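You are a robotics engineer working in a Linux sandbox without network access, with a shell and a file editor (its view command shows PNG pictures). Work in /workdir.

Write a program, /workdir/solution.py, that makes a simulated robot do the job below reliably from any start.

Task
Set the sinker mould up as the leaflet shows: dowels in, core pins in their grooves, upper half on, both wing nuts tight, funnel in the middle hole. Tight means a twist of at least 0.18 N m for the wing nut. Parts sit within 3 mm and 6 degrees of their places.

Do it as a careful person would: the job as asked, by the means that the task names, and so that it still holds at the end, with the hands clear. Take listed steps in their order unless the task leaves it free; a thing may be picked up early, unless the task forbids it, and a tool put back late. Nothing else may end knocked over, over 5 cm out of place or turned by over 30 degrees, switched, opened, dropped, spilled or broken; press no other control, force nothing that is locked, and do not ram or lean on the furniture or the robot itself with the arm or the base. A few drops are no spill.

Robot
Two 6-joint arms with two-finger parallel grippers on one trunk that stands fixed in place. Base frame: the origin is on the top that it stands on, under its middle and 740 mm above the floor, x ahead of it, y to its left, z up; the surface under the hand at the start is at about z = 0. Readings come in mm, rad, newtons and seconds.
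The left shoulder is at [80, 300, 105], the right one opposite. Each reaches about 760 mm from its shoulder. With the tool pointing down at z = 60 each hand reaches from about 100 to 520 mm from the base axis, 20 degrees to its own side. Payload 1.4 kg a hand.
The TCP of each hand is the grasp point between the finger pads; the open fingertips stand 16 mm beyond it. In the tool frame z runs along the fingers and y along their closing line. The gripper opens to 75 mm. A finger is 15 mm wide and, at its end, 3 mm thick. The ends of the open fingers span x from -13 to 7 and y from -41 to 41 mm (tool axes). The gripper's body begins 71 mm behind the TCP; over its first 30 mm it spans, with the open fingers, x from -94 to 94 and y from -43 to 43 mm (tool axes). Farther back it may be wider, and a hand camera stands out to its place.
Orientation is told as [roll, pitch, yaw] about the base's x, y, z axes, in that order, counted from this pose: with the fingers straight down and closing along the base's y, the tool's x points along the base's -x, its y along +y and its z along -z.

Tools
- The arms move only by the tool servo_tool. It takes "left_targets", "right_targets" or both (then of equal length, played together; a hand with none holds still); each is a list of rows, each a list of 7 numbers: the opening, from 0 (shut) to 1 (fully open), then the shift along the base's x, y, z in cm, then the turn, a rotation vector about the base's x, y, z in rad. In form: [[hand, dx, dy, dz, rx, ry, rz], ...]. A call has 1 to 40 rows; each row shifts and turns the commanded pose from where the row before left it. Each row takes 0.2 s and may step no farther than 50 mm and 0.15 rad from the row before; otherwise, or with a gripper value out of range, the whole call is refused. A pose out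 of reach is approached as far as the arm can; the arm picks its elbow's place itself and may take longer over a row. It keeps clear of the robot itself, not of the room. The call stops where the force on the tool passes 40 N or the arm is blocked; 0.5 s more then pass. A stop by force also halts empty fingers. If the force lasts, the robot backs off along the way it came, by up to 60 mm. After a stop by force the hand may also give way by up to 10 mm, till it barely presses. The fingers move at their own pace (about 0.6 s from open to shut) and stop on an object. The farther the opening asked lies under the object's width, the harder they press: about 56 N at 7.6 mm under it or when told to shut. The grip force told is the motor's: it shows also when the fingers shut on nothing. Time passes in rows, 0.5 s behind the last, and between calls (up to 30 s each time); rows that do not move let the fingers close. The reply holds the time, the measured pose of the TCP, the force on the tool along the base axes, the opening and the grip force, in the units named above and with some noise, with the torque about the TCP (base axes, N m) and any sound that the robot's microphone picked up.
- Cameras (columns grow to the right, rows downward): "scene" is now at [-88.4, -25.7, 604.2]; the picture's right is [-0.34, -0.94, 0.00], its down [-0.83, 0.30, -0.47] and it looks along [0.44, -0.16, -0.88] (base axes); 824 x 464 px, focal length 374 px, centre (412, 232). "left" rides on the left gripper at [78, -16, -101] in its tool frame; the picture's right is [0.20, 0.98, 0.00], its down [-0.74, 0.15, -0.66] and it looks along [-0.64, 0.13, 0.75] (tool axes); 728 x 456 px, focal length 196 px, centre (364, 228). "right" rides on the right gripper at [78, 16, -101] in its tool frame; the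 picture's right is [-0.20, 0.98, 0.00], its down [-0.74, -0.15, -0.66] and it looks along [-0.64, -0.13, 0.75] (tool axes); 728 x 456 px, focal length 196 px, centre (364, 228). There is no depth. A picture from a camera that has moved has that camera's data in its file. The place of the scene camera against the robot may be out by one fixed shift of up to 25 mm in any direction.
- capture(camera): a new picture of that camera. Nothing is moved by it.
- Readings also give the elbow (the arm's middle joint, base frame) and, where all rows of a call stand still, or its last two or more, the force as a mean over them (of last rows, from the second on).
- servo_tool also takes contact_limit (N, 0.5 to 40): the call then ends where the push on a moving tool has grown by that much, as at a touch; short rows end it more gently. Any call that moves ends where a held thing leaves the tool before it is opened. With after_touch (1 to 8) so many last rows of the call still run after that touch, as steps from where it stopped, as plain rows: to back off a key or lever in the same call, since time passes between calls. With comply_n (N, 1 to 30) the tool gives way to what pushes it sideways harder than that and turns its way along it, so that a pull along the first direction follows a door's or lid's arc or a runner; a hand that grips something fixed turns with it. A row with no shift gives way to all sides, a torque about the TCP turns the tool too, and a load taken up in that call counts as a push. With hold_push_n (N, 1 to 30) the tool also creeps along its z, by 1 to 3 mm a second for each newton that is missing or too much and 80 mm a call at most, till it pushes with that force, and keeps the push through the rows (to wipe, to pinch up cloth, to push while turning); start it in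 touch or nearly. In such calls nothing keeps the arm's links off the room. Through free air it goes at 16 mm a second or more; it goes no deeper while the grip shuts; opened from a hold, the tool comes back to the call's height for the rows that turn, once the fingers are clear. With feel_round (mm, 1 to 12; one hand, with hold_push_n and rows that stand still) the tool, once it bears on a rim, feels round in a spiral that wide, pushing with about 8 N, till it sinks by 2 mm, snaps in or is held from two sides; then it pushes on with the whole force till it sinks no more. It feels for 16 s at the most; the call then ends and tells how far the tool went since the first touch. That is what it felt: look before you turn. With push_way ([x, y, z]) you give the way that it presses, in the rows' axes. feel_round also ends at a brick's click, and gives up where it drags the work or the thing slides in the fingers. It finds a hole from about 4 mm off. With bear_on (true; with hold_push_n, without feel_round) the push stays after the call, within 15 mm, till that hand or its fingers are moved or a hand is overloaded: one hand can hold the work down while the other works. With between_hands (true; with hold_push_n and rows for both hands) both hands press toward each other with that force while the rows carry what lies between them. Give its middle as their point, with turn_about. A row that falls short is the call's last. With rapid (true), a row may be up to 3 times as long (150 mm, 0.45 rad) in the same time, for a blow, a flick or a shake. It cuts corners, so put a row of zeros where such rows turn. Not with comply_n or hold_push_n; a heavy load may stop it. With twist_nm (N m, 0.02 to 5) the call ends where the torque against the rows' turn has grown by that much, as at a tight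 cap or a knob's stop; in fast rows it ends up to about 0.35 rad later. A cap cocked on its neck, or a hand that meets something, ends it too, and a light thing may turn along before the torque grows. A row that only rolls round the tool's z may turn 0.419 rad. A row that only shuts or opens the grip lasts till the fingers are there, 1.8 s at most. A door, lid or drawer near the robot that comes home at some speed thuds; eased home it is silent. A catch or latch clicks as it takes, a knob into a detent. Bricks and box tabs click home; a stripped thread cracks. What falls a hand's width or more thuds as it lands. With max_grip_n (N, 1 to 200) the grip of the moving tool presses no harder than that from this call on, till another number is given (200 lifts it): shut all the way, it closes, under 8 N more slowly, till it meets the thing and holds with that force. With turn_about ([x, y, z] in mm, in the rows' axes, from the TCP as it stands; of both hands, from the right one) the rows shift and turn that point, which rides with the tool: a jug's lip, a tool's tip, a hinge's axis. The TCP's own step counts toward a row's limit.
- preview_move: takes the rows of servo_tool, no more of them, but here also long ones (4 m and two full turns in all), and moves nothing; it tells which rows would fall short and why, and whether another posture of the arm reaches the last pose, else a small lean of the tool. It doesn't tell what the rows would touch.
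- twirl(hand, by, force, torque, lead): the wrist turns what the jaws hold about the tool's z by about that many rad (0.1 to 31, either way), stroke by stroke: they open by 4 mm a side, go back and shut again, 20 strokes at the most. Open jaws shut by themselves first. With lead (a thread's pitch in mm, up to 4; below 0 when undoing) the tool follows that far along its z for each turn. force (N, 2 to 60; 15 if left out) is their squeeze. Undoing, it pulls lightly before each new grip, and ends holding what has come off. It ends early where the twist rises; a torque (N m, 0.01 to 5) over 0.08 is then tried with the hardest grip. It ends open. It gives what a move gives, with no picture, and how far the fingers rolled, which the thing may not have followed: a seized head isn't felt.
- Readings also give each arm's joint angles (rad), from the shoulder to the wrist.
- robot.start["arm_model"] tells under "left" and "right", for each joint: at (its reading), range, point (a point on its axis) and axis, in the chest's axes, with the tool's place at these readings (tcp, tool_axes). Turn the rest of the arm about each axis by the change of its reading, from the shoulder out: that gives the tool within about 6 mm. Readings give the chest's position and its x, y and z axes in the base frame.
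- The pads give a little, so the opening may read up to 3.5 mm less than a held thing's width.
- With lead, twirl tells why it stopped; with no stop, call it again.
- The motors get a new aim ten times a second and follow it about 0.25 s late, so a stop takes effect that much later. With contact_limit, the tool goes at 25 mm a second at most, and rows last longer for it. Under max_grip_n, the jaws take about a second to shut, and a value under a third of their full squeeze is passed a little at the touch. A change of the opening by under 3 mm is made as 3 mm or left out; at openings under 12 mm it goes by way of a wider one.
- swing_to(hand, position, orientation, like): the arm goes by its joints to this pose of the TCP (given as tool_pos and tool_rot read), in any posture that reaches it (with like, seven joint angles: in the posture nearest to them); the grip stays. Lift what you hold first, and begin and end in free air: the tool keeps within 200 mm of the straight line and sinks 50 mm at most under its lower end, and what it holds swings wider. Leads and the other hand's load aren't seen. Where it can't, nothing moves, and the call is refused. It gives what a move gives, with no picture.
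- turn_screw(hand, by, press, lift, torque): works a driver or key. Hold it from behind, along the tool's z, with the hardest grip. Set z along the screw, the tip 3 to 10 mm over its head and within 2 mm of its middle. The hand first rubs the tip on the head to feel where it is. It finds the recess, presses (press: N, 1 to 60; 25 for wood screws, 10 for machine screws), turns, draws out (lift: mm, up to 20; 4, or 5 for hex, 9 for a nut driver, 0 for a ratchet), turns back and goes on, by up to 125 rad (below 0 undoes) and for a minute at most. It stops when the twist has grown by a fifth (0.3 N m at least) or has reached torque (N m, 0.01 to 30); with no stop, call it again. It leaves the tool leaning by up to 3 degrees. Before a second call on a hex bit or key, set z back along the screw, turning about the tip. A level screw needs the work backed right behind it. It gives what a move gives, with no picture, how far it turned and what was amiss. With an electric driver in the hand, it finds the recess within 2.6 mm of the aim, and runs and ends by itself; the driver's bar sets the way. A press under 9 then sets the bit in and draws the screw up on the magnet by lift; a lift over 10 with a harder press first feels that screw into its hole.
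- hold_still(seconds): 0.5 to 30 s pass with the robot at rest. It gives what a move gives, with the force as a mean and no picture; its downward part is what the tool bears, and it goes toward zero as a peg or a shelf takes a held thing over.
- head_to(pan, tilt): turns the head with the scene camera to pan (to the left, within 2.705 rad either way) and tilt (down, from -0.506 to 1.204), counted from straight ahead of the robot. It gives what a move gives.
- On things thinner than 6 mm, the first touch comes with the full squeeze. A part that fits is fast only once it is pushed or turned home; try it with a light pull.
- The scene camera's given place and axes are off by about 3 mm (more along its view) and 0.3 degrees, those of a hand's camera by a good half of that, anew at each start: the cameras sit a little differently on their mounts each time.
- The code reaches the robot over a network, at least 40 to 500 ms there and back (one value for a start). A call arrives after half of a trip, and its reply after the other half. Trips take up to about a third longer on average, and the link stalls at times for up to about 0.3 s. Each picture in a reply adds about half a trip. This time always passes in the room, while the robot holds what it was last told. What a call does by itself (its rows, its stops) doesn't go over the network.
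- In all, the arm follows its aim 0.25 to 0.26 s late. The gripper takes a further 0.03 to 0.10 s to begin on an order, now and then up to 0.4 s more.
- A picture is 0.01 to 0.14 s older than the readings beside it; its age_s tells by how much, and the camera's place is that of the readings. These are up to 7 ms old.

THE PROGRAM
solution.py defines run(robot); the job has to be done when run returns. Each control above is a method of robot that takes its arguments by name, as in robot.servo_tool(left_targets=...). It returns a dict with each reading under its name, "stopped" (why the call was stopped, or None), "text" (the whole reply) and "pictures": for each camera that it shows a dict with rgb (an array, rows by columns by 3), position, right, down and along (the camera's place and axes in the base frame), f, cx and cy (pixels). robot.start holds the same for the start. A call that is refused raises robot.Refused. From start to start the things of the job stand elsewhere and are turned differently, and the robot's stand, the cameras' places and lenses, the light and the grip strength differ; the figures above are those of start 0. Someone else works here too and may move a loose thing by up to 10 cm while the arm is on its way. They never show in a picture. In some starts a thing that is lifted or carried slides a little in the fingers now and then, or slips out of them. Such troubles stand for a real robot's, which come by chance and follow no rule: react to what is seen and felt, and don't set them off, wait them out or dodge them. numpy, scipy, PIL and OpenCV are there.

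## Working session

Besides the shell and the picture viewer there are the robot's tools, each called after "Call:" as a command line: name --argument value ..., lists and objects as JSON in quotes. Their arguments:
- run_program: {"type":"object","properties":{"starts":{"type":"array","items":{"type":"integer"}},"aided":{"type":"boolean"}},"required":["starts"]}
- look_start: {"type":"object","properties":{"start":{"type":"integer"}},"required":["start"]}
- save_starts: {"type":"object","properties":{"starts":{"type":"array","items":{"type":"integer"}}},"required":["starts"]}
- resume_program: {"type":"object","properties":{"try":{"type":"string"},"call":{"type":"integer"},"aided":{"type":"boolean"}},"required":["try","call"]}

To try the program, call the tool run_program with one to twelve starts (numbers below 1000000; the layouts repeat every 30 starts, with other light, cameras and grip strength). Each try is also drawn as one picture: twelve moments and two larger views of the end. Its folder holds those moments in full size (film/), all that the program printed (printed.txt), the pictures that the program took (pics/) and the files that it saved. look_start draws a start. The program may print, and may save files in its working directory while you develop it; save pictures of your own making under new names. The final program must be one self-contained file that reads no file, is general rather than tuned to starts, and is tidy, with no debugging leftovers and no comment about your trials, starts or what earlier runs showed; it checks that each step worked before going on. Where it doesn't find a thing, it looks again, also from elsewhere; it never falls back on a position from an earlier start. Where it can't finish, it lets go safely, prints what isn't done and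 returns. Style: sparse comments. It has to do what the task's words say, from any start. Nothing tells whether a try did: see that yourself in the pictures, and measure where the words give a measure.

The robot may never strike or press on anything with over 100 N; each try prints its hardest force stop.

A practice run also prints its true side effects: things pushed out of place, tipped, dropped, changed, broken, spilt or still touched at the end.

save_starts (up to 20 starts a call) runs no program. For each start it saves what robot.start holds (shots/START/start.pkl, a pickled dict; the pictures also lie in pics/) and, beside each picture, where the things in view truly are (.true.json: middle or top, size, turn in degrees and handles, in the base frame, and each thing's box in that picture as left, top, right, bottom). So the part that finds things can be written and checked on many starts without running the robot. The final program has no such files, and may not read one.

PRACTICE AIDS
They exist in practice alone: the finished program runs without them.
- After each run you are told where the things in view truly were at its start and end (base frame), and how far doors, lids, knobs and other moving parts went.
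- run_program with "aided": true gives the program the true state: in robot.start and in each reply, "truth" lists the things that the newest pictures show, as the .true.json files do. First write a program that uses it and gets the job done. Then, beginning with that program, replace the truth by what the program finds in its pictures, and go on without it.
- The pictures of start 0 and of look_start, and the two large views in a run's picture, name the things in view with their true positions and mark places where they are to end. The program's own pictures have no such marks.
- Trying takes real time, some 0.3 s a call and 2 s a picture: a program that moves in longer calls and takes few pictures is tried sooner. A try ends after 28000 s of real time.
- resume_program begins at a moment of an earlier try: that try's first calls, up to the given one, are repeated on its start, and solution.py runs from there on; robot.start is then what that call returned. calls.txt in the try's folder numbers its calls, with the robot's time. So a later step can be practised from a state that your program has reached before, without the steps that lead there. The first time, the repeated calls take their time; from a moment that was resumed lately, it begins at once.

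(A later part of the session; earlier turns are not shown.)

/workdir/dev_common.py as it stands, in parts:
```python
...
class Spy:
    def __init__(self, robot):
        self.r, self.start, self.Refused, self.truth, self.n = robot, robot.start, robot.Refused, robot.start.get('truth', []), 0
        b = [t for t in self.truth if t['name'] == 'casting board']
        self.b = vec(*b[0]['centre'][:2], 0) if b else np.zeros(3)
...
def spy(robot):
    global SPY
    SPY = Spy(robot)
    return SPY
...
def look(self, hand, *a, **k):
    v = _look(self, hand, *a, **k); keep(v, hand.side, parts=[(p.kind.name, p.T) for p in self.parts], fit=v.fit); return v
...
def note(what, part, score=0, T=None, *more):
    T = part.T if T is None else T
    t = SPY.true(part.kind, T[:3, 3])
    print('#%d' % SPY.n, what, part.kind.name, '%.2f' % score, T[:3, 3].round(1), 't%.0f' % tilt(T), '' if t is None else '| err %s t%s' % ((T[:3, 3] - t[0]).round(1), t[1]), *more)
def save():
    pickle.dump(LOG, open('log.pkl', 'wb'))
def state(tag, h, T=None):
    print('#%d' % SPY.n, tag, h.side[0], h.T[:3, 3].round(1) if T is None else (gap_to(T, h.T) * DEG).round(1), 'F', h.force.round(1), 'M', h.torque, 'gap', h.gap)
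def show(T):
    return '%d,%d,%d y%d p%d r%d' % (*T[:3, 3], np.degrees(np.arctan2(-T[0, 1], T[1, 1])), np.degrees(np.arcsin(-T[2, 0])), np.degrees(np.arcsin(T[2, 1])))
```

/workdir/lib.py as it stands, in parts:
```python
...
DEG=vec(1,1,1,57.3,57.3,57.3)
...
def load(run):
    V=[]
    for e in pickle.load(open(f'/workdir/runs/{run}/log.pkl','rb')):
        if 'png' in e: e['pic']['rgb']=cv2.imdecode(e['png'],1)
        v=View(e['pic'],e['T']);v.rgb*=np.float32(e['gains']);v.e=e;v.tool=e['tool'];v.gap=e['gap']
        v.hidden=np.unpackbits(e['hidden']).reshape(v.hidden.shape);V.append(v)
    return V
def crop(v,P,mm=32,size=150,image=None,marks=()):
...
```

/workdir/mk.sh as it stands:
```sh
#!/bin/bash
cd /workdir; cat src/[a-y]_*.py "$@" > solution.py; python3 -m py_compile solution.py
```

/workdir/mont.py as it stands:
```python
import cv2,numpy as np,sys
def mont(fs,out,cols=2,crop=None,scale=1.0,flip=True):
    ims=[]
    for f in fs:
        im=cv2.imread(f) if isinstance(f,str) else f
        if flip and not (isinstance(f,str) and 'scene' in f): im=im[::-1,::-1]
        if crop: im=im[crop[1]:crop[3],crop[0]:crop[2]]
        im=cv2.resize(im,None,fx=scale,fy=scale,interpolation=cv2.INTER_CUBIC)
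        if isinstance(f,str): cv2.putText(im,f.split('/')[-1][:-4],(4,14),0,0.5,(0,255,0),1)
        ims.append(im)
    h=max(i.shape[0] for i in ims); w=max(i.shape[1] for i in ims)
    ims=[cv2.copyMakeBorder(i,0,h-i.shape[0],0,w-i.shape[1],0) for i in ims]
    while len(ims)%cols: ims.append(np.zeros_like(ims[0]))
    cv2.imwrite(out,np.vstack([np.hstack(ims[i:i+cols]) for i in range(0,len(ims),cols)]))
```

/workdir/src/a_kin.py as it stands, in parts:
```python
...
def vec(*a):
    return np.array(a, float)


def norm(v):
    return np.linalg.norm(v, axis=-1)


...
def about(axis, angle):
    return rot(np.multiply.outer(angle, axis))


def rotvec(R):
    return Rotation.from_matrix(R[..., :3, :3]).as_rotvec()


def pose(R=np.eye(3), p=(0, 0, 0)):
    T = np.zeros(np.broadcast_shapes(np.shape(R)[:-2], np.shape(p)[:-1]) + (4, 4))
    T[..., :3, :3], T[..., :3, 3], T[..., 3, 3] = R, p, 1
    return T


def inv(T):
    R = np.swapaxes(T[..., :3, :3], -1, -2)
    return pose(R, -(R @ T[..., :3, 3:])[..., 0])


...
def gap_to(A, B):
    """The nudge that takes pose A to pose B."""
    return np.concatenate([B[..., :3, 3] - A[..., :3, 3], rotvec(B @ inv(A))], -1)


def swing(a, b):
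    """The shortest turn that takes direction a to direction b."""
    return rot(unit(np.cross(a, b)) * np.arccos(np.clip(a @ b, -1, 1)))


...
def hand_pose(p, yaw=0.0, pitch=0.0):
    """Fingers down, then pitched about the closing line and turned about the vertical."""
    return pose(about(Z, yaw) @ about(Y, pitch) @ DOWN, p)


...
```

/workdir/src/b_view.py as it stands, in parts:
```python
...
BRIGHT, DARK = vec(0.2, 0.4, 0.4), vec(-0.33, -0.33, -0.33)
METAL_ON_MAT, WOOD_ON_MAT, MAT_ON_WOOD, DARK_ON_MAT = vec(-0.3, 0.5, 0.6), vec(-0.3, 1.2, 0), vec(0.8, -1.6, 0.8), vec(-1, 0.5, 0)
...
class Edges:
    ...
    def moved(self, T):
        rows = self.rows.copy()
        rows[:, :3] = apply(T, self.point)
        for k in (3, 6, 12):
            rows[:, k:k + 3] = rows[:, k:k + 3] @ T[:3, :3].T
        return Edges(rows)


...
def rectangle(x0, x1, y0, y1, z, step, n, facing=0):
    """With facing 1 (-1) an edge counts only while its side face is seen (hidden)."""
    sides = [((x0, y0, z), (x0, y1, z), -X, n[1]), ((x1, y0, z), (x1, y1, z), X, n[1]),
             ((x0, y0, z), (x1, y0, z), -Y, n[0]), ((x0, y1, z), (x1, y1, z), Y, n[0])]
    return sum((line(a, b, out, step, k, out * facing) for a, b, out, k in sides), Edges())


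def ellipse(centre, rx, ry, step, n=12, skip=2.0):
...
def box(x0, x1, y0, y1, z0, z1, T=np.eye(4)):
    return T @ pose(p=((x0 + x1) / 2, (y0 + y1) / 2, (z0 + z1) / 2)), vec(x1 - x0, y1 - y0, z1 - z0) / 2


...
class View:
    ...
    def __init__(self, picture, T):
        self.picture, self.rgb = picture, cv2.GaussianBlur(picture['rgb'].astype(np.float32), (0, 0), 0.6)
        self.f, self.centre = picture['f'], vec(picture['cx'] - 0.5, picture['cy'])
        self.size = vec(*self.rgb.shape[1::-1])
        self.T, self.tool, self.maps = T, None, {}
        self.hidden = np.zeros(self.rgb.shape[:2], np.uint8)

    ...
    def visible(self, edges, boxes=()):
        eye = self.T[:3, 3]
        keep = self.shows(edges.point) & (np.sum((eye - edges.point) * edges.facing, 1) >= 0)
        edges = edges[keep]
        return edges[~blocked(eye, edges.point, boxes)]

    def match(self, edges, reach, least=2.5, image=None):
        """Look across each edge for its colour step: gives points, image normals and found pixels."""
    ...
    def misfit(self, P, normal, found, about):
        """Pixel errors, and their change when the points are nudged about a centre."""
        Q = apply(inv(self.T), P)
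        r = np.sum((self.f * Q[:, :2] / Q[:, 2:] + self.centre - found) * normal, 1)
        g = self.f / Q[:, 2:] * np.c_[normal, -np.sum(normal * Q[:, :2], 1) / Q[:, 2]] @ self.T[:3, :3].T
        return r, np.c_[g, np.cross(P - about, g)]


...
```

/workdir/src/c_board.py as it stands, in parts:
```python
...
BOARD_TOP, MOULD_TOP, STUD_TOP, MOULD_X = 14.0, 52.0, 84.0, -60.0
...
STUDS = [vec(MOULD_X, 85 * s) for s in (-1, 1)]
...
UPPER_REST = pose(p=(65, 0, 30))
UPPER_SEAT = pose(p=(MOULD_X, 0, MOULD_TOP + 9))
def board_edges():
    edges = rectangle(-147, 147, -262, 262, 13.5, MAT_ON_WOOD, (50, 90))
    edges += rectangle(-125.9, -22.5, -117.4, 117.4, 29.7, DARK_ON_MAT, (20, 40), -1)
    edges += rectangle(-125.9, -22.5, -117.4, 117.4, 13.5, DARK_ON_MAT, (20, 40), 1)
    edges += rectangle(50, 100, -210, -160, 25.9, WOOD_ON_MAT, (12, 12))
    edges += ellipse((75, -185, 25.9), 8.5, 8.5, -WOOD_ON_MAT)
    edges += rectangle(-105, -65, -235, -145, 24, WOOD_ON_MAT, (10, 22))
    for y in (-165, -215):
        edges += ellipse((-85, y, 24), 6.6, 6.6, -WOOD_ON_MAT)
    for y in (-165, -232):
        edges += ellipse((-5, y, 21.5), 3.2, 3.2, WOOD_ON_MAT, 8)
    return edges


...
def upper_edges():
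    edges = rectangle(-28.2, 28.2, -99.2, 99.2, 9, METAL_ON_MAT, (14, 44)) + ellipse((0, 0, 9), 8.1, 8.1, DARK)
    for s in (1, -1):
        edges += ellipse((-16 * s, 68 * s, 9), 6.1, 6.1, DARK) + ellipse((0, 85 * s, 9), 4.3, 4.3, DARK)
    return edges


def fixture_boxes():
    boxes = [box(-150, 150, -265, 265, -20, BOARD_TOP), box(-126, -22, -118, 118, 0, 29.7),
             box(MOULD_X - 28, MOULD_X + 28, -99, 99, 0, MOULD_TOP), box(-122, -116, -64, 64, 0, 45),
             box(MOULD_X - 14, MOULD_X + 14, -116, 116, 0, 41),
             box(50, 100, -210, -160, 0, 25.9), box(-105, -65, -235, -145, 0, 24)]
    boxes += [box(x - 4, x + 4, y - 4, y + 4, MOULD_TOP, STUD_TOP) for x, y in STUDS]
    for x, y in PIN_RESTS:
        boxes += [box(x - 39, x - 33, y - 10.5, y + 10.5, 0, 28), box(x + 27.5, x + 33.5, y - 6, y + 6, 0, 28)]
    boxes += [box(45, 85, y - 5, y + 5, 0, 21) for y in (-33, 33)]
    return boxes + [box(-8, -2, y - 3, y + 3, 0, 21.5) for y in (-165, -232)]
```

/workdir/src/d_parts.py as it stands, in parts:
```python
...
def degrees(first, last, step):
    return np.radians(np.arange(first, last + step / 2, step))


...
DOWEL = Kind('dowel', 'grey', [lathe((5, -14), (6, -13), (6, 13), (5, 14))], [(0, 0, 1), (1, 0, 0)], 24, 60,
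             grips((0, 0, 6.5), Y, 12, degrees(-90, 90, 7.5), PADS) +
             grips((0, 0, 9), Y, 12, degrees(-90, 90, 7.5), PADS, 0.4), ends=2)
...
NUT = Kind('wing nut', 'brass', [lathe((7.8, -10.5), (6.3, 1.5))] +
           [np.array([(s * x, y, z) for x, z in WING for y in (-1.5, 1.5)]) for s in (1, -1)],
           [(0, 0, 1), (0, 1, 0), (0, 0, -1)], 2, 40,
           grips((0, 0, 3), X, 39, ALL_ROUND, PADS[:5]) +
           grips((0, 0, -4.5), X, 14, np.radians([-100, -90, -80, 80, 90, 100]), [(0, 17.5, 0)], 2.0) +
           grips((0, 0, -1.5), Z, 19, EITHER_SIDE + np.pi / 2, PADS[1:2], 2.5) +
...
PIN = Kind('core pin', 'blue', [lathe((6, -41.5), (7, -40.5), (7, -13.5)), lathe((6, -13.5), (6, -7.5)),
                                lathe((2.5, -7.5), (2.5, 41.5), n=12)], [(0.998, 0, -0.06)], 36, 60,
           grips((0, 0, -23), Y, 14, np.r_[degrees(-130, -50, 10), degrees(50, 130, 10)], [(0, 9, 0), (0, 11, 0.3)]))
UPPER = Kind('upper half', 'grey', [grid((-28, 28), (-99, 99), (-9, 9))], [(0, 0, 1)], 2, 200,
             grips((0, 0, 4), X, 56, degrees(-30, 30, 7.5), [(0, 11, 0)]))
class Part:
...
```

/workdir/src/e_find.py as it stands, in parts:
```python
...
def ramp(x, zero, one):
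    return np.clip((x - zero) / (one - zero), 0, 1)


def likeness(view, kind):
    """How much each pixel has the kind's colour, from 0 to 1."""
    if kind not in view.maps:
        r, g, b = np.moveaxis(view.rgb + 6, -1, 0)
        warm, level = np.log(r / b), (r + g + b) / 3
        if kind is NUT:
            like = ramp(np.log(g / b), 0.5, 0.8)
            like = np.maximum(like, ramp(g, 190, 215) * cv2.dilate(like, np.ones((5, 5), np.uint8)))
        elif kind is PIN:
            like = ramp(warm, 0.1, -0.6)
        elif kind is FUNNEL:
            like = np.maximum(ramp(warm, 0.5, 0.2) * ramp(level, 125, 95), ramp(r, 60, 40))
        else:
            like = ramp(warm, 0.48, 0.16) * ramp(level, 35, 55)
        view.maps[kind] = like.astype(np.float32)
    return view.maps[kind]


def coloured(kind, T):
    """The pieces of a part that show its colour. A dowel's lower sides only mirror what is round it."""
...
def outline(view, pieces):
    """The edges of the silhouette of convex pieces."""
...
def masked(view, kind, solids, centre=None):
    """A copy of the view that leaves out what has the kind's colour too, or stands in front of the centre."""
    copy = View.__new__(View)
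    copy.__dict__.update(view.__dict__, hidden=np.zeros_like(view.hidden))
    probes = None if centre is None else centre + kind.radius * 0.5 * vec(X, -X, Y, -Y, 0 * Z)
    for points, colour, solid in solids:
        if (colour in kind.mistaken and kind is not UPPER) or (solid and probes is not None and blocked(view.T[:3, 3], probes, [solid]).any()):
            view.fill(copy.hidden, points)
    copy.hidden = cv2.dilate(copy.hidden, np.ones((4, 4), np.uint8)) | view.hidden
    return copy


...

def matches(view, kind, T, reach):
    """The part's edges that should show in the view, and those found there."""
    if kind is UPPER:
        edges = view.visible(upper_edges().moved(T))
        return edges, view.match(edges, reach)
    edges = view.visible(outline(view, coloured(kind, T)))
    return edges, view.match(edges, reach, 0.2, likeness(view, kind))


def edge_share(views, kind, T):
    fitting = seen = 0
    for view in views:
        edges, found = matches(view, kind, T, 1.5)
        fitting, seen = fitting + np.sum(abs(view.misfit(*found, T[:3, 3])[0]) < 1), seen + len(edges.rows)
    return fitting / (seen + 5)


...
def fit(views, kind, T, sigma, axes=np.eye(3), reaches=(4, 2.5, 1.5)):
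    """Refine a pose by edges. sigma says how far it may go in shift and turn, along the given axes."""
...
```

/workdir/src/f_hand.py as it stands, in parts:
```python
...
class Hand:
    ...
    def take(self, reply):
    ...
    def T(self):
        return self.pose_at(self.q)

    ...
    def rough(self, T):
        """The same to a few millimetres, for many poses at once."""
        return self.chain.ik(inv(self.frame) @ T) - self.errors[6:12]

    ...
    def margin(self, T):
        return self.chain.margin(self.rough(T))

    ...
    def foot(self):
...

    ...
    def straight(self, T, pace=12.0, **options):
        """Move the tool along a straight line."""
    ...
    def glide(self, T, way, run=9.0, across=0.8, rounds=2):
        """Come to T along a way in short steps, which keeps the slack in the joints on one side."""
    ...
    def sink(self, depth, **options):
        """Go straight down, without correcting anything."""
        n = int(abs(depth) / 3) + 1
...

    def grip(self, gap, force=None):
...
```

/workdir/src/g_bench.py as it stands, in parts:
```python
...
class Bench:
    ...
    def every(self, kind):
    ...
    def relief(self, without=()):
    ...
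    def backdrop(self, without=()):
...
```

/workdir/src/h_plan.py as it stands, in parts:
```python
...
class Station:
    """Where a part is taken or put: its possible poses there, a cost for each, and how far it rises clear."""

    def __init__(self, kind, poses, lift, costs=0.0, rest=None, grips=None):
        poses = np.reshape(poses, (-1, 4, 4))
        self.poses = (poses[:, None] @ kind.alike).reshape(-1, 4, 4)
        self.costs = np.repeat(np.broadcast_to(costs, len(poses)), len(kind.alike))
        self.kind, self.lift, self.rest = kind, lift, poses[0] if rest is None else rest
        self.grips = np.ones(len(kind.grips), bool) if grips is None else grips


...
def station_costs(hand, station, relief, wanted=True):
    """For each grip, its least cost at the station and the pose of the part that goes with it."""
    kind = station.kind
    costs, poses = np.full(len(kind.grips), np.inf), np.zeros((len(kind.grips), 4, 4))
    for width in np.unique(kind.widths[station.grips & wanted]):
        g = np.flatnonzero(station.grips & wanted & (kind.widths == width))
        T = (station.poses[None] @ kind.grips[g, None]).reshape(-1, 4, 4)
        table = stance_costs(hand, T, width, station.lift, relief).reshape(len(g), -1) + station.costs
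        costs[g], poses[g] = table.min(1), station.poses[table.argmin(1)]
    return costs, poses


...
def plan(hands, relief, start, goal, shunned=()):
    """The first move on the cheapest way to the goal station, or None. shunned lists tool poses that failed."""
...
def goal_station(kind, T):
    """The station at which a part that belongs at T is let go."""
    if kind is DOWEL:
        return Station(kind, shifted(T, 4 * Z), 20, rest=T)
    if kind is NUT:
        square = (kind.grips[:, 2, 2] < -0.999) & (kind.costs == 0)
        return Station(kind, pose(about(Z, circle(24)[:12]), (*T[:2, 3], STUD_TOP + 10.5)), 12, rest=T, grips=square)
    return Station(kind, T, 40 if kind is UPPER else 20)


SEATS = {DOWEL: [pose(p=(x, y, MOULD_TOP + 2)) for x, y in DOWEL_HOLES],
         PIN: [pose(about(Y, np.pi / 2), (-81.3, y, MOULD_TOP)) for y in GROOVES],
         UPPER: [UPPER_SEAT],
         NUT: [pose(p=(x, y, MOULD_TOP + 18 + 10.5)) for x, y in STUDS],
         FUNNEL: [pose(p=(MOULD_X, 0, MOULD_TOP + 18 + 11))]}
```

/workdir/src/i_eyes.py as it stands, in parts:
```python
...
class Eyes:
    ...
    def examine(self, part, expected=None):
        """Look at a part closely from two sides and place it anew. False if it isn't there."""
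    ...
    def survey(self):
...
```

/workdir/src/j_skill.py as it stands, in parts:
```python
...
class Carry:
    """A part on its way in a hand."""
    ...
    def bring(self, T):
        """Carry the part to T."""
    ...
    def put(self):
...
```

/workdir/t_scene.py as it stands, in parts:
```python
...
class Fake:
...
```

View /workdir/pics/m.png

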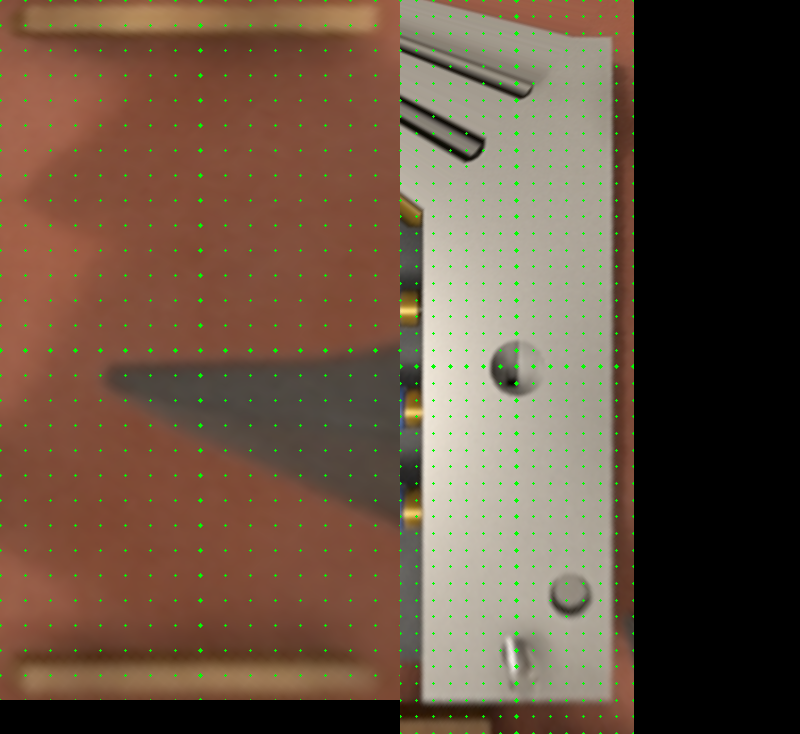

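```bash
cd /workdir && python3 - <<'E'
s=open('/workdir/src/c_board.py').read()
s=s.replace("[box(45, 85, y - 5, y + 5, 0, 21) for y in (-33, 33)]","[box(30, 100, y - 3, y + 3, 0, 21) for y in (-66, 66)]")
open('/workdir/src/c_board.py','w').write(s)
E
cat > t_st.py <<'E'
exec(open('t_d.py').read().split("if __name__")[0])
for s in range(0,30):
    B=Bench(Fake(s)); out=[]
    for x,y in STUDS:
        for h in B.hands:
            yaw=degrees(-270,270,5); q=h.rough(hand_pose((x,y,92),yaw)); ok=h.chain.margin(q)>0.05
            b=np.arctan2(*(vec(x,y,0)-h.foot())[1::-1]); ok&=abs(yaw-b)<np.pi
            out.append('%s:%d'%(h.side[0],5*ok.sum()))
    print(s,-B.base[:2,3].round(-1),out)
E
python3 t_st.py | sort -k2 | awk '{$1="";print}' | uniq
```

```text
 [ 350. -110.] ['r:250', 'l:0', 'r:245', 'l:245']
 [290. -10.] ['r:245', 'l:115', 'r:245', 'l:245']
 [290. -40.] ['r:250', 'l:40', 'r:240', 'l:245']
 [300. -0.] ['r:245', 'l:130', 'r:150', 'l:245']
 [310. -0.] ['r:245', 'l:125', 'r:135', 'l:245']
 [320. 0.] ['r:245', 'l:110', 'r:110', 'l:245']
 [330. 0.] ['r:245', 'l:110', 'r:90', 'l:245']
 [330. -0.] ['r:245', 'l:80', 'r:100', 'l:245']
 [330. -0.] ['r:245', 'l:85', 'r:100', 'l:245']
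 [330. -0.] ['r:245', 'l:90', 'r:100', 'l:245']
 [330. -0.] ['r:245', 'l:90', 'r:110', 'l:245']
 [340. 0.] ['r:245', 'l:100', 'r:75', 'l:245']
 [340. 10.] ['r:245', 'l:105', 'r:55', 'l:245']
 [340. 10.] ['r:245', 'l:105', 'r:60', 'l:250']
 [340. 10.] ['r:245', 'l:105', 'r:75', 'l:245']
 [340. 10.] ['r:245', 'l:115', 'r:55', 'l:250']
 [340. -10.] ['r:245', 'l:55', 'r:130', 'l:245']
 [340. -10.] ['r:245', 'l:55', 'r:95', 'l:245']
 [340. -10.] ['r:245', 'l:75', 'r:100', 'l:245']
 [340. 100.] ['r:245', 'l:240', 'r:0', 'l:250']
 [350. -0.] ['r:245', 'l:60', 'r:75', 'l:245']
 [350. 10.] ['r:245', 'l:100', 'r:55', 'l:245']
 [350. 10.] ['r:245', 'l:85', 'r:45', 'l:245']
 [350. 40.] ['r:245', 'l:215', 'r:0', 'l:245']
 [350. 50.] ['r:245', 'l:245', 'r:0', 'l:245']
 [350. -10.] ['r:245', 'l:60', 'r:85', 'l:245']
 [360. -0.] ['r:245', 'l:50', 'r:65', 'l:240']
 [360. 50.] ['r:240', 'l:245', 'r:0', 'l:245']
 [360. -10.] ['r:245', 'l:40', 'r:80', 'l:245']
 [360. 100.] ['r:240', 'l:245', 'r:0', 'l:245']
```

```bash
cd /workdir && python3 - <<'E'
s=open('/workdir/src/h_plan.py').read()
s=s.replace("def __init__(self, kind, poses, lift, costs=0.0, rest=None, grips=None):","def __init__(self, kind, poses, lift, costs=0.0, rest=None, grips=None, side=None):")
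s=s.replace("        self.grips = np.ones(len(kind.grips), bool) if grips is None else grips\n","        self.grips, self.side = np.ones(len(kind.grips), bool) if grips is None else grips, side\n")
s=s.replace("""    for width in np.unique(kind.widths[station.grips & wanted]):""","""    wanted = wanted & (station.side in (None, hand.side))
    for width in np.unique(kind.widths[station.grips & wanted]):""")
s=s.replace("12, rest=T, grips=square)","12, rest=T, grips=square,\n                       side='left' if T[1, 3] > 0 else 'right')")
open('/workdir/src/h_plan.py','w').write(s)
E
cat > dev_exp8.py <<'E'
def run(robot):
    robot = spy(robot)
    try:
        B = Bench(robot); E = Eyes(B); E.survey()
        part = B.every(UPPER)[0]
        m = plan(B.hands, B.relief([part]), Station(UPPER, part.T, 20), goal_station(UPPER, UPPER_SEAT))
        c = Carry(E, part, m); c.take(); c.put(); E.examine(part, part.T); part.done = True
        seat = SEATS[NUT][0]; goal = goal_station(NUT, seat)
        part = max(B.every(NUT), key=lambda p: p.T[2, 3])
        for k in range(5):
            m = plan(B.hands, B.relief([part]), Station(NUT, part.T, 20), goal)
            print('PLAN', '%.1f' % m.cost, m.hand.side, m.width, show(m.start @ m.grip), '->', show(m.end @ m.grip), m.final)
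            c = Carry(E, part, m); c.take()
            if m.final: break
            c.put(); E.examine(part)
        h = m.hand
        yaw = degrees(-270, 270, 5); b = np.arctan2(*(seat[:3, 3] - h.foot())[1::-1])
        ok = (h.margin(hand_pose(seat[:3, 3] + 12 * Z, yaw)) > 0.05) & (abs(yaw - b) < np.pi)
        mid = yaw[ok].mean()
        def nut_at(z, a):
            S = hand_pose((0, 0, 0), a) @ c.held
            S = pose(swing(S[:3, 2], Z) @ S[:3, :3], (*seat[:2, 3], z))
            return S @ inv(c.held)
        top = STUD_TOP + 10.5
        c.bring(nut_at(top + 16, mid + np.pi / 2) @ c.held)
        h.glide(nut_at(top + 2, mid + np.pi / 2), -Z, 9, 0.7); c.look(); note('hover', part, 0, c.T)
        for k in range(3):
            h.sink(3); state('sunk', h, nut_at(top, mid + np.pi / 2)); c.look(); note('sunk', part, 0, c.T)
        z = c.T[2, 3]
        for n in range(4):
            for a in (np.pi / 4, 0, -np.pi / 4, -np.pi / 2)[1::2 if n else 1]:
                h.straight(nut_at(c.T[2, 3] - 0.4, mid + a), rest=2); state('turn', h, nut_at(top, mid + a))
            c.look(); note('turned', part, 0, c.T)
            z = c.T[2, 3]
            h.grip(55); state('open', h, nut_at(top, mid - np.pi / 2)); c.look(); note('open', part, 0, c.T)
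            h.straight(nut_at(z, mid + np.pi / 2)); h.straight(nut_at(z, mid + np.pi / 2)); h.grip(0, 40); state('regrip', h, nut_at(top, mid + np.pi / 2))
    finally:
        save()
E
./mk.sh dev_common.py dev_exp8.py
```

```text
(no output)
```

Call:
run_program --starts '[0]' --aided true

```text
start 0: the program crashed; ended at 133 s after 76 calls; force stops 0; side effects: none; picture: runs/014_start0/film.png
truly, at the start (base frame, mm): core pin middle [267.0, 210.0, 28.0], turned -90.0 degrees; core pin middle [267.0, 160.0, 28.0], turned -90.0 degrees; core pin middle [382.0, 210.0, 28.0], turned -90.0 degrees; core pin middle [382.0, 160.0, 28.0], turned -90.0 degrees; steel dowel middle [355.0, -141.0, 28.0], turned 32.0 degrees; steel dowel middle [220.0, -281.0, 6.0], turned 180.0 degrees; upper mould half middle [405.0, 0.0, 30.0], turned -90.0 degrees; pouring funnel middle [306.0, -172.0, 33.0], turned 29.0 degrees; wing nut middle [357.0, -291.0, 8.0], turned -91.0 degrees; wing nut middle [299.0, -241.0, 22.0], turned -115.0 degrees; casting board middle [340.0, 0.0, 14.0], turned -90.0 degrees; sinker mould middle [266.0, 0.0, 49.0], turned -90.0 degrees; mould leaflet middle [622.0, -29.0, 133.0], turned -88.0 degrees
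truly, at the end (base frame, mm): core pin middle [268.0, 210.0, 28.0], turned -90.0 degrees; core pin middle [268.0, 160.0, 28.0], turned -90.0 degrees; core pin middle [383.0, 210.0, 28.0], turned -90.0 degrees; core pin middle [383.0, 160.0, 28.0], turned -90.0 degrees; steel dowel middle [355.0, -141.0, 28.0], turned 32.0 degrees; steel dowel middle [220.0, -281.0, 6.0], turned 180.0 degrees; upper mould half middle [279.0, 0.0, 61.0], turned -90.0 degrees; pouring funnel middle [306.0, -172.0, 33.0], turned 29.0 degrees; wing nut middle [357.0, -291.0, 8.0], turned -91.0 degrees; wing nut middle [298.0, -243.0, 22.0], turned -115.0 degrees; sinker mould middle [266.0, 0.0, 49.0], turned -90.0 degrees; casting board middle [340.0, 0.0, 14.0], turned -90.0 degrees; mould leaflet middle [622.0, -29.0, 133.0], turned -88.0 degrees
#24 examine funnel 0.96 [ -34.1 -171.7   33. ] t0 | err [-0.1  0.3  0. ] t0
#26 examine funnel 0.97 [ -34.2 -171.9   33. ] t0 | err [-0.2  0.1  0. ] t0
#28 examine wing nut 0.87 [ -41.6 -240.8   21.8] t90 | err [-0.6  0.2 -0.2] t90
#30 examine wing nut 0.88 [ -41.2 -240.9   21.8] t90 | err [-0.2  0.1 -0.2] t90
#32 examine wing nut 0.87 [  17.  -290.6    7.8] t90 | err [-0.   0.4 -0.2] t90
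#34 examine wing nut 0.87 [  17.2 -290.9    7.8] t90 | err [ 0.2  0.1 -0.2] t90
#36 examine dowel 0.70 [-119.5 -281.1    6. ] t90 | err [ 0.5 -0.1  0. ] t90
#38 examine dowel 0.77 [-119.9 -281.2    6. ] t90 | err [ 0.1 -0.2  0. ] t90
#40 examine dowel 0.76 [  15.1 -141.2   28. ] t0 | err [ 0.1 -0.2 -0. ] t0
#42 examine dowel 0.77 [  15.1 -141.1   28. ] t0 | err [ 0.1 -0.1  0. ] t0
#45 refresh upper half 0.97 [65.2  0.1 30.3] t0 | err [0.2 0.1 0.3] t0
#50 at grip r [-0.9  0.4 -0.8  0.   0.1  0.1] F [ 0.5 -0.1  0.5] M [-0.02  0.    0.01] gap 74.9
#52 shut r [-0.9  0.6 -2.3 -0.   0.1  0.1] F [-1.3 -1.4  0.4] M [ 0.33 -0.16  0.  ] gap 55.8
#55 lifted upper half 0.00 [59.4 -2.7 43.1] t1 | err [0.4 0.3 0.1] t1 [ 1.02 -0.   12.48]
#57 brought upper half 0.00 [-60.4  -3.5  97.2] t2 | err [ 0.6 -1.5  1.2] t2
#65 hover r [-0.5 -1.5 32.7 -0.1  0.1  0. ] F [ 2.6  4.3 -2.3] M [-0.1   0.07 -0.04] gap 55.8
#66 hover upper half 0.00 [-60.1  -2.5  93.6] t0 | err [ 0.9 -2.5  0.6] t0
#67 sunk r [-0.5 -2.6  2.8  0.2 -0.3  0.1] F [ 1.5  1.7 -3.6] M [-0.05  0.03  0.02] gap 55.8
#71 examine upper half 0.90 [-60.8  -0.   61.4] t0 | err [ 0.2 -0.   0.4] t0
#73 examine upper half 0.90 [-60.7  -0.2  61.4] t0 | err [ 0.3 -0.2  0.4] t0
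PLAN 13.5 right 39 -50,-236,30 y-24 p52 r0 -> 70,-248,34 y-89 p-37 r0 False
#76 refresh wing nut 0.12 [ -41.1 -241.    21.7] t90 | err [ 0.9  2.  -0.3] t90
Traceback (most recent call last):
  File "solution.py", line 1589, in run
    c = Carry(E, part, m); c.take()
                           ~~~~~~^^
  File "solution.py", line 1449, in take
    self.eyes.refresh(part, bench.look(hand))
    ~~~~~~~~~~~~~~~~~^^^^^^^^^^^^^^^^^^^^^^^^
  File "solution.py", line 1369, in refresh
    raise Lost('the %s is not where it was' % part.kind.name)
<run_path>.Lost: the wing nut is not where it was
```

```bash
cd /workdir && cat > t_v.py <<'E'
exec(open('lib.py').read())
for run,ns in (('013_start0',(233,235,237,246)),('014_start0',(53,55,57,66))):
  V=load(run); held=None
  for v in V:
    if v.e['n'] in ns:
        t=[t for t in v.e['truth'] if t['name']=='upper mould half'][0]
        if held is None: held=inv(v.tool)@UPPER_REST
        T=fit([v],UPPER,v.tool@held,(3,3,3,.03,.03,.03),reaches=(6,4,2.5,1.5))
        h2=inv(v.tool)@T
        print(v.e['n'],v.e['fit'],'share %.2f'%edge_share([v],UPPER,T),'held change',(gap_to(held,h2)*DEG).round(1),'err',(T[:3,3]-t['centre']).round(1),t['tilt'],t['yaw'],(rotvec(T)*57.3).round(1))
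E
python3 t_v.py
```

```text
233 (90, 118) share 0.91 held change [-0.3  0.2  0.   0.2 -0.   0.1] err [-0.2  0.3  0.1] 0 -90.0 [ 0.  -0.2 -0.1]
235 (128, 156) share 0.89 held change [-0.3  0.2 -0.   0.3 -0.1  0. ] err [-0.1 -0.3 -0.2] 1 -90.0 [-0.8  0.8 -0.2]
237 (95, 95) share 0.81 held change [-0.4  0.2  0.   0.2 -0.   0.1] err [-0.3 -1.   0. ] 2 -90.0 [-1.   1.1  0.4]
246 (92, 92) share 0.84 held change [-0.2  0.2 -0.1  0.5 -0.1 -0. ] err [ 0.5 -1.3  0.8] 0 -90.0 [ 0.3 -0.3  0.1]
53 (141, 183) share 0.90 held change [ 0.1  0.6 -0.3 -0.  -0.1  0. ] err [ 0.4 -0.2  0.3] 0 -90.0 [0.1 0.  0. ]
55 (169, 216) share 0.90 held change [ 0.1  0.6 -0.3  0.1 -0.2 -0. ] err [0.4 0.1 0.1] 1 -90.0 [-0.7  1.   0.1]
57 (94, 94) share 0.81 held change [ 0.2  0.6 -0.3  0.2 -0.2 -0. ] err [ 0.6 -1.8  1.1] 2 -90.0 [-1.4  1.8  0.2]
66 (95, 95) share 0.74 held change [ 0.1  0.6 -0.3  0.3 -0.4 -0.1] err [ 0.9 -2.7  0.7] 0 -90.0 [ 0.2 -0.1 -0.1]
```

```bash
cd /workdir && cat > t_v.py <<'E'
exec(open('t_d.py').read().split("if __name__")[0])
V=load('013_start0'); B=Bench(Fake(0))
K={k.name:k for k in SEATS}
def at(n): return [v for v in V if v.e['n']==n][0]
# rest bars
from scipy.optimize import least_squares
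W=[at(n) for n in (246,251,253)]+[v for v in load('014_start0') if v.e['n'] in (66,71,73,76)]
for s in (1,-1):
    p=vec(30,100,66*s-3,66*s+3,21)
    for it in range(4):
        F=[]
        for v in W:
            e=rectangle(*p,WOOD_ON_MAT,(20,4),-1); idx=np.arange(len(e.rows))
            side=np.repeat([0,1,2,3],[4,4,20,20])
            for k in range(4):
                m=v.match(v.visible(e[side==k],B.fixed_boxes[:5]),2.5); F.append((v,k,m))
        A=[];b=[]
        for v,k,m in F:
            r,J=v.misfit(*m,vec(0,0,0)); a=np.zeros((len(r),5)); a[:,k]=J[:,k//2]; a[:,4]=J[:,2]; A.append(a); b.append(r)
        A=np.vstack(A+[np.eye(5)*.3]);b=np.concatenate(b+[np.zeros(5)]); p=p-np.linalg.lstsq(A,b,rcond=None)[0]
    print(p,len(b),b.std())
ims=[]
for ns,P in (((67,69),(-44,-68,54)),((99,101),(-76,68,54)),((67,69),(-76,68,54))):
    T=pose(p=P); W=[at(n) for n in ns]
    for v in W:
        e=ellipse((0,0,14),5.1,5.1,BRIGHT,24).moved(T); m=v.match(e,2); print(len(m[0]),v.misfit(*m,vec(0,0,0))[0].round(1))
for n in (219,221,188,190,131,133):
    v=at(n); B.parts=[Part(K[k],T) for k,T in v.e['parts']]
    p=min(B.every(PIN),key=lambda p:norm(p.place-v.tool[:3,3]-v.tool[:3,2]*60))
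    t=min(v.e['truth'],key=lambda t:norm(t['centre']-p.place)); T=pose(about(Y,np.pi/2),t['centre'])
    w=masked(v,PIN,B.backdrop([p]),p.place)
    mk=[outline(v,coloured(PIN,T)).point]
    ims.append(crop(v,T[:3,3]-25*X,30,240,marks=mk)); ims.append(crop(v,T[:3,3]-25*X,30,240,likeness(v,PIN)*200+50*w.hidden,mk))
mont(ims,'pics/m.png',6,None,1,False)
E
python3 t_v.py
```

```text
[ 30.   101.95  63.    69.2   18.81] 148 0.3604513976165085
[ 30.    96.19 -67.19 -63.    23.64] 60 0.5973587937776773
22 [1.4 1.1 1.  0.7 0.9 0.8 0.7 0.7 0.6 0.8 0.8 0.8 1.1 1.3 1.2 1.8 1.8 1.9 1.9 1.7 1.7 1.6]
20 [ 0.9  1.   1.2  1.2  1.2  1.2  1.2  1.2  1.   0.8 -1.2 -2.  -1.7  0.8  1.1  1.1  0.8  0.7  0.8  0.9]
24 [1.4 0.7 0.2 0.8 0.9 1.  1.  0.9 0.8 0.8 0.6 0.5 0.6 0.7 1.1 1.2 1.4 1.4 1.4 1.4 1.4 1.6 1.8 1.9]
24 [0.2 0.6 1.2 1.2 1.2 1.2 1.4 1.3 1.2 0.9 0.5 0.1 0.4 0.4 0.6 1.  0.7 0.6 1.  1.1 1.2 1.4 1.5 1.6]
1 [-0.5]
0 []
```

View /workdir/pics/m.png

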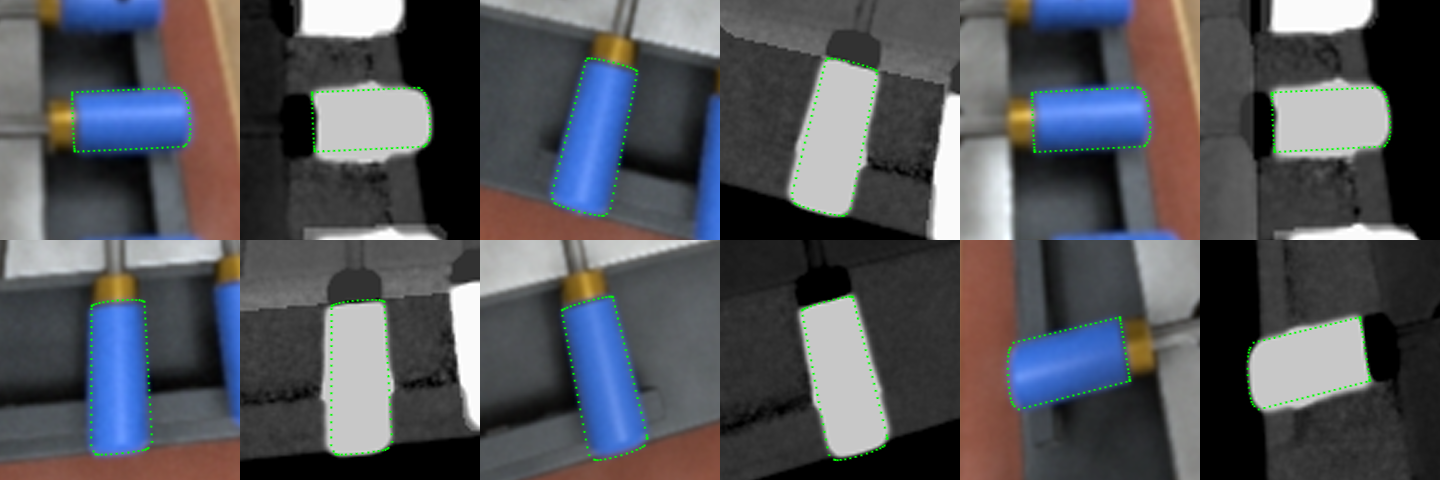

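```bash
cd /workdir && python3 - <<'E'
s=open('/workdir/src/c_board.py').read()
s=s.replace("""    for y in (-165, -232):
        edges += ellipse((-5""","""    for y in (-66, 66):
        edges += rectangle(30, 100, y - 3, y + 3, 21, WOOD_ON_MAT, (20, 0), -1)
    for y in (-165, -232):
        edges += ellipse((-5""")
open('/workdir/src/c_board.py','w').write(s)
s=open('/workdir/src/e_find.py').read()
s=s.replace("""            like = ramp(warm, 0.1, -0.6)
""","""            like = ramp((b - g) / np.maximum(cv2.dilate(b - g, np.ones((7, 7), np.uint8)), 45), 0.2, 0.8)
""")
s=s.replace('''def matches(view, kind, T, reach):
    """The part's edges that should show in the view, and those found there."""
    if kind is UPPER:
        edges = view.visible(upper_edges().moved(T))
        return edges, view.match(edges, reach)
''','''def markings(kind, T):
    """Edges on a part that has to be told from the mould, whose colour it shares; else None."""
    if kind is UPPER:
        return upper_edges().moved(T)
    if kind is DOWEL and abs(T[2, 2]) > 0.9 and T[2, 3] > MOULD_TOP - 3:
        return ellipse((0, 0, 14 * np.sign(T[2, 2])), 4.5, 4.5, BRIGHT, 32).moved(T)
    return None


def matches(view, kind, T, reach):
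    """The part's edges that should show in the view, and those found there."""
    edges = markings(kind, T)
    if edges is not None:
        edges = view.whole.visible(edges)
        return edges, view.whole.match(edges, reach)
''')
s=s.replace("""    if kind is UPPER:
        return edge_share""","""    if markings(kind, T) is not None:
        return edge_share""")
s=s.replace("if (colour in kind.mistaken and kind is not UPPER) or (solid and","if colour in kind.mistaken or (solid and")
open('/workdir/src/e_find.py','w').write(s)
s=open('/workdir/src/b_view.py').read()
s=s.replace("self.T, self.tool, self.maps = T, None, {}","self.T, self.tool, self.maps, self.whole = T, None, {}, self")
open('/workdir/src/b_view.py','w').write(s)
s=open('/workdir/dev_exp8.py').read()
s=s.replace("        for k in range(5):\n","        E.examine(part)\n        for k in range(5):\n")
open('/workdir/dev_exp8.py','w').write(s)
E
./mk.sh dev_common.py dev_exp8.py
```

```text
(no output)
```

Call:
run_program --starts '[0]' --aided true

```text
start 0: the program crashed; ended at 150 s after 87 calls; force stops 0; side effects: wing nut1 is still touched; picture: runs/015_start0/film.png
truly, at the start (base frame, mm): core pin middle [267.0, 210.0, 28.0], turned -90.0 degrees; core pin middle [267.0, 160.0, 28.0], turned -90.0 degrees; core pin middle [382.0, 210.0, 28.0], turned -90.0 degrees; core pin middle [382.0, 160.0, 28.0], turned -90.0 degrees; steel dowel middle [355.0, -141.0, 28.0], turned 32.0 degrees; steel dowel middle [220.0, -281.0, 6.0], turned 180.0 degrees; upper mould half middle [405.0, 0.0, 30.0], turned -90.0 degrees; pouring funnel middle [306.0, -172.0, 33.0], turned 29.0 degrees; wing nut middle [357.0, -291.0, 8.0], turned -91.0 degrees; wing nut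 middle [299.0, -241.0, 22.0], turned -115.0 degrees; casting board middle [340.0, 0.0, 14.0], turned -90.0 degrees; sinker mould middle [266.0, 0.0, 49.0], turned -90.0 degrees; mould leaflet middle [622.0, -29.0, 133.0], turned -88.0 degrees
truly, at the end (base frame, mm): core pin middle [267.0, 210.0, 28.0], turned -90.0 degrees; core pin middle [267.0, 160.0, 28.0], turned -90.0 degrees; core pin middle [382.0, 210.0, 28.0], turned -90.0 degrees; core pin middle [382.0, 160.0, 28.0], turned -90.0 degrees; steel dowel middle [355.0, -141.0, 28.0], turned 32.0 degrees; steel dowel middle [220.0, -281.0, 6.0], turned 180.0 degrees; upper mould half middle [279.0, 0.0, 61.0], turned -90.0 degrees; pouring funnel middle [306.0, -172.0, 33.0], turned 29.0 degrees; wing nut middle [298.0, -242.0, 22.0], turned -115.0 degrees; sinker mould middle [266.0, 0.0, 49.0], turned -90.0 degrees; casting board middle [340.0, 0.0, 14.0], turned -90.0 degrees; mould leaflet middle [622.0, -29.0, 133.0], turned -88.0 degrees
3 -0.2] t90
#32 examine wing nut 0.86 [  17.1 -290.4    7.8] t90 | err [ 0.1  0.6 -0.2] t90
#34 examine wing nut 0.87 [  17.3 -290.9    7.8] t90 | err [ 0.3  0.1 -0.2] t90
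#36 examine dowel 0.72 [-120.3 -281.3    6. ] t90 | err [-0.3 -0.3  0. ] t90
#38 examine dowel 0.79 [-119.9 -281.3    6. ] t90 | err [ 0.1 -0.3  0. ] t90
#40 examine dowel 0.75 [  14.9 -141.2   28. ] t0 | err [-0.1 -0.2 -0. ] t0
#42 examine dowel 0.76 [  15.  -141.2   28. ] t0 | err [ 0.  -0.2  0. ] t0
#45 refresh upper half 0.97 [65.3 -0.1 30.3] t0 | err [ 0.3 -0.1  0.3] t0
#50 at grip r [-0.5 -0.4 -0.9  0.1  0.2 -0. ] F [1.6 0.7 1.2] M [-0.04  0.03  0.03] gap 74.9
#52 shut r [-0.8 -0.8 -0.8 -0.1 -0.  -0.2] F [2.8 1.8 1.7] M [-0.06 -0.07 -0.02] gap 55.8
#55 lifted upper half 0.00 [59.6 -5.  36. ] t2 | err [-0.4 -1.  -0. ] t2 [-0.02 -0.   14.27]
#57 brought upper half 0.00 [-59.   -1.  105.9] t1 | err [ 0.  -0.   0.9] t1
#65 hover r [-0.1 -0.4 33.7 -0.1 -0.   0.1] F [ 0.3  0.3 -2.1] M [-0.08  0.05 -0.01] gap 55.8
#66 hover upper half 0.00 [-60.6   0.1  95.3] t0 | err [-0.6  0.1  0.3] t0
#67 sunk r [-1.8  0.1  1.   0.1 -0.4  0.1] F [ 1.8  0.9 -3.2] M [-0.03  0.06 -0.02] gap 55.8
#71 examine upper half 0.93 [-60.8   0.7  61.7] t0 | err [0.2 0.7 0.7] t0
#73 examine upper half 0.91 [-60.7   0.7  61.7] t0 | err [0.3 0.7 0.7] t0
#75 examine wing nut 0.86 [ -42.  -242.1   22.1] t89 | err [0.  0.9 0.1] t90
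#77 examine wing nut 0.88 [ -42.2 -242.9   22.4] t86 | err [-0.2  0.1  0.4] t90
PLAN 19.4 right 14 -39,-249,38 y-26 p-4 r15 -> 72,-236,39 y59 p0 r0 False
#80 refresh wing nut 0.87 [ -42.3 -242.9   22.3] t86 | err [-0.3  0.1  0.3] t90
#85 at grip r [-0.3 -0.1  0.2  0.1  0.1 -0.3] F [ 0.5 -0.1  2.7] M [-0.02  0.09 -0.01] gap 32.0
   #87 servo_tool STOP stopped in row 1 (right hand): the held thing left the tool; the commanded pose is now the measured one []
#87 shut r [-1.9  0.9  6.7  0.6  0.  -0.7] F [-0.8 -1.1  2.8] M [-0.05  0.02  0.  ] gap 0.0
Traceback (most recent call last):
  File "solution.py", line 1602, in run
    c = Carry(E, part, m); c.take()
                           ~~~~~~^^
  File "solution.py", line 1470, in take
    raise Trouble('the fingers closed to %.0f mm on the %s' % (hand.gap, self.kind.name))
<run_path>.Trouble: the fingers closed to 0 mm on the wing nut
```

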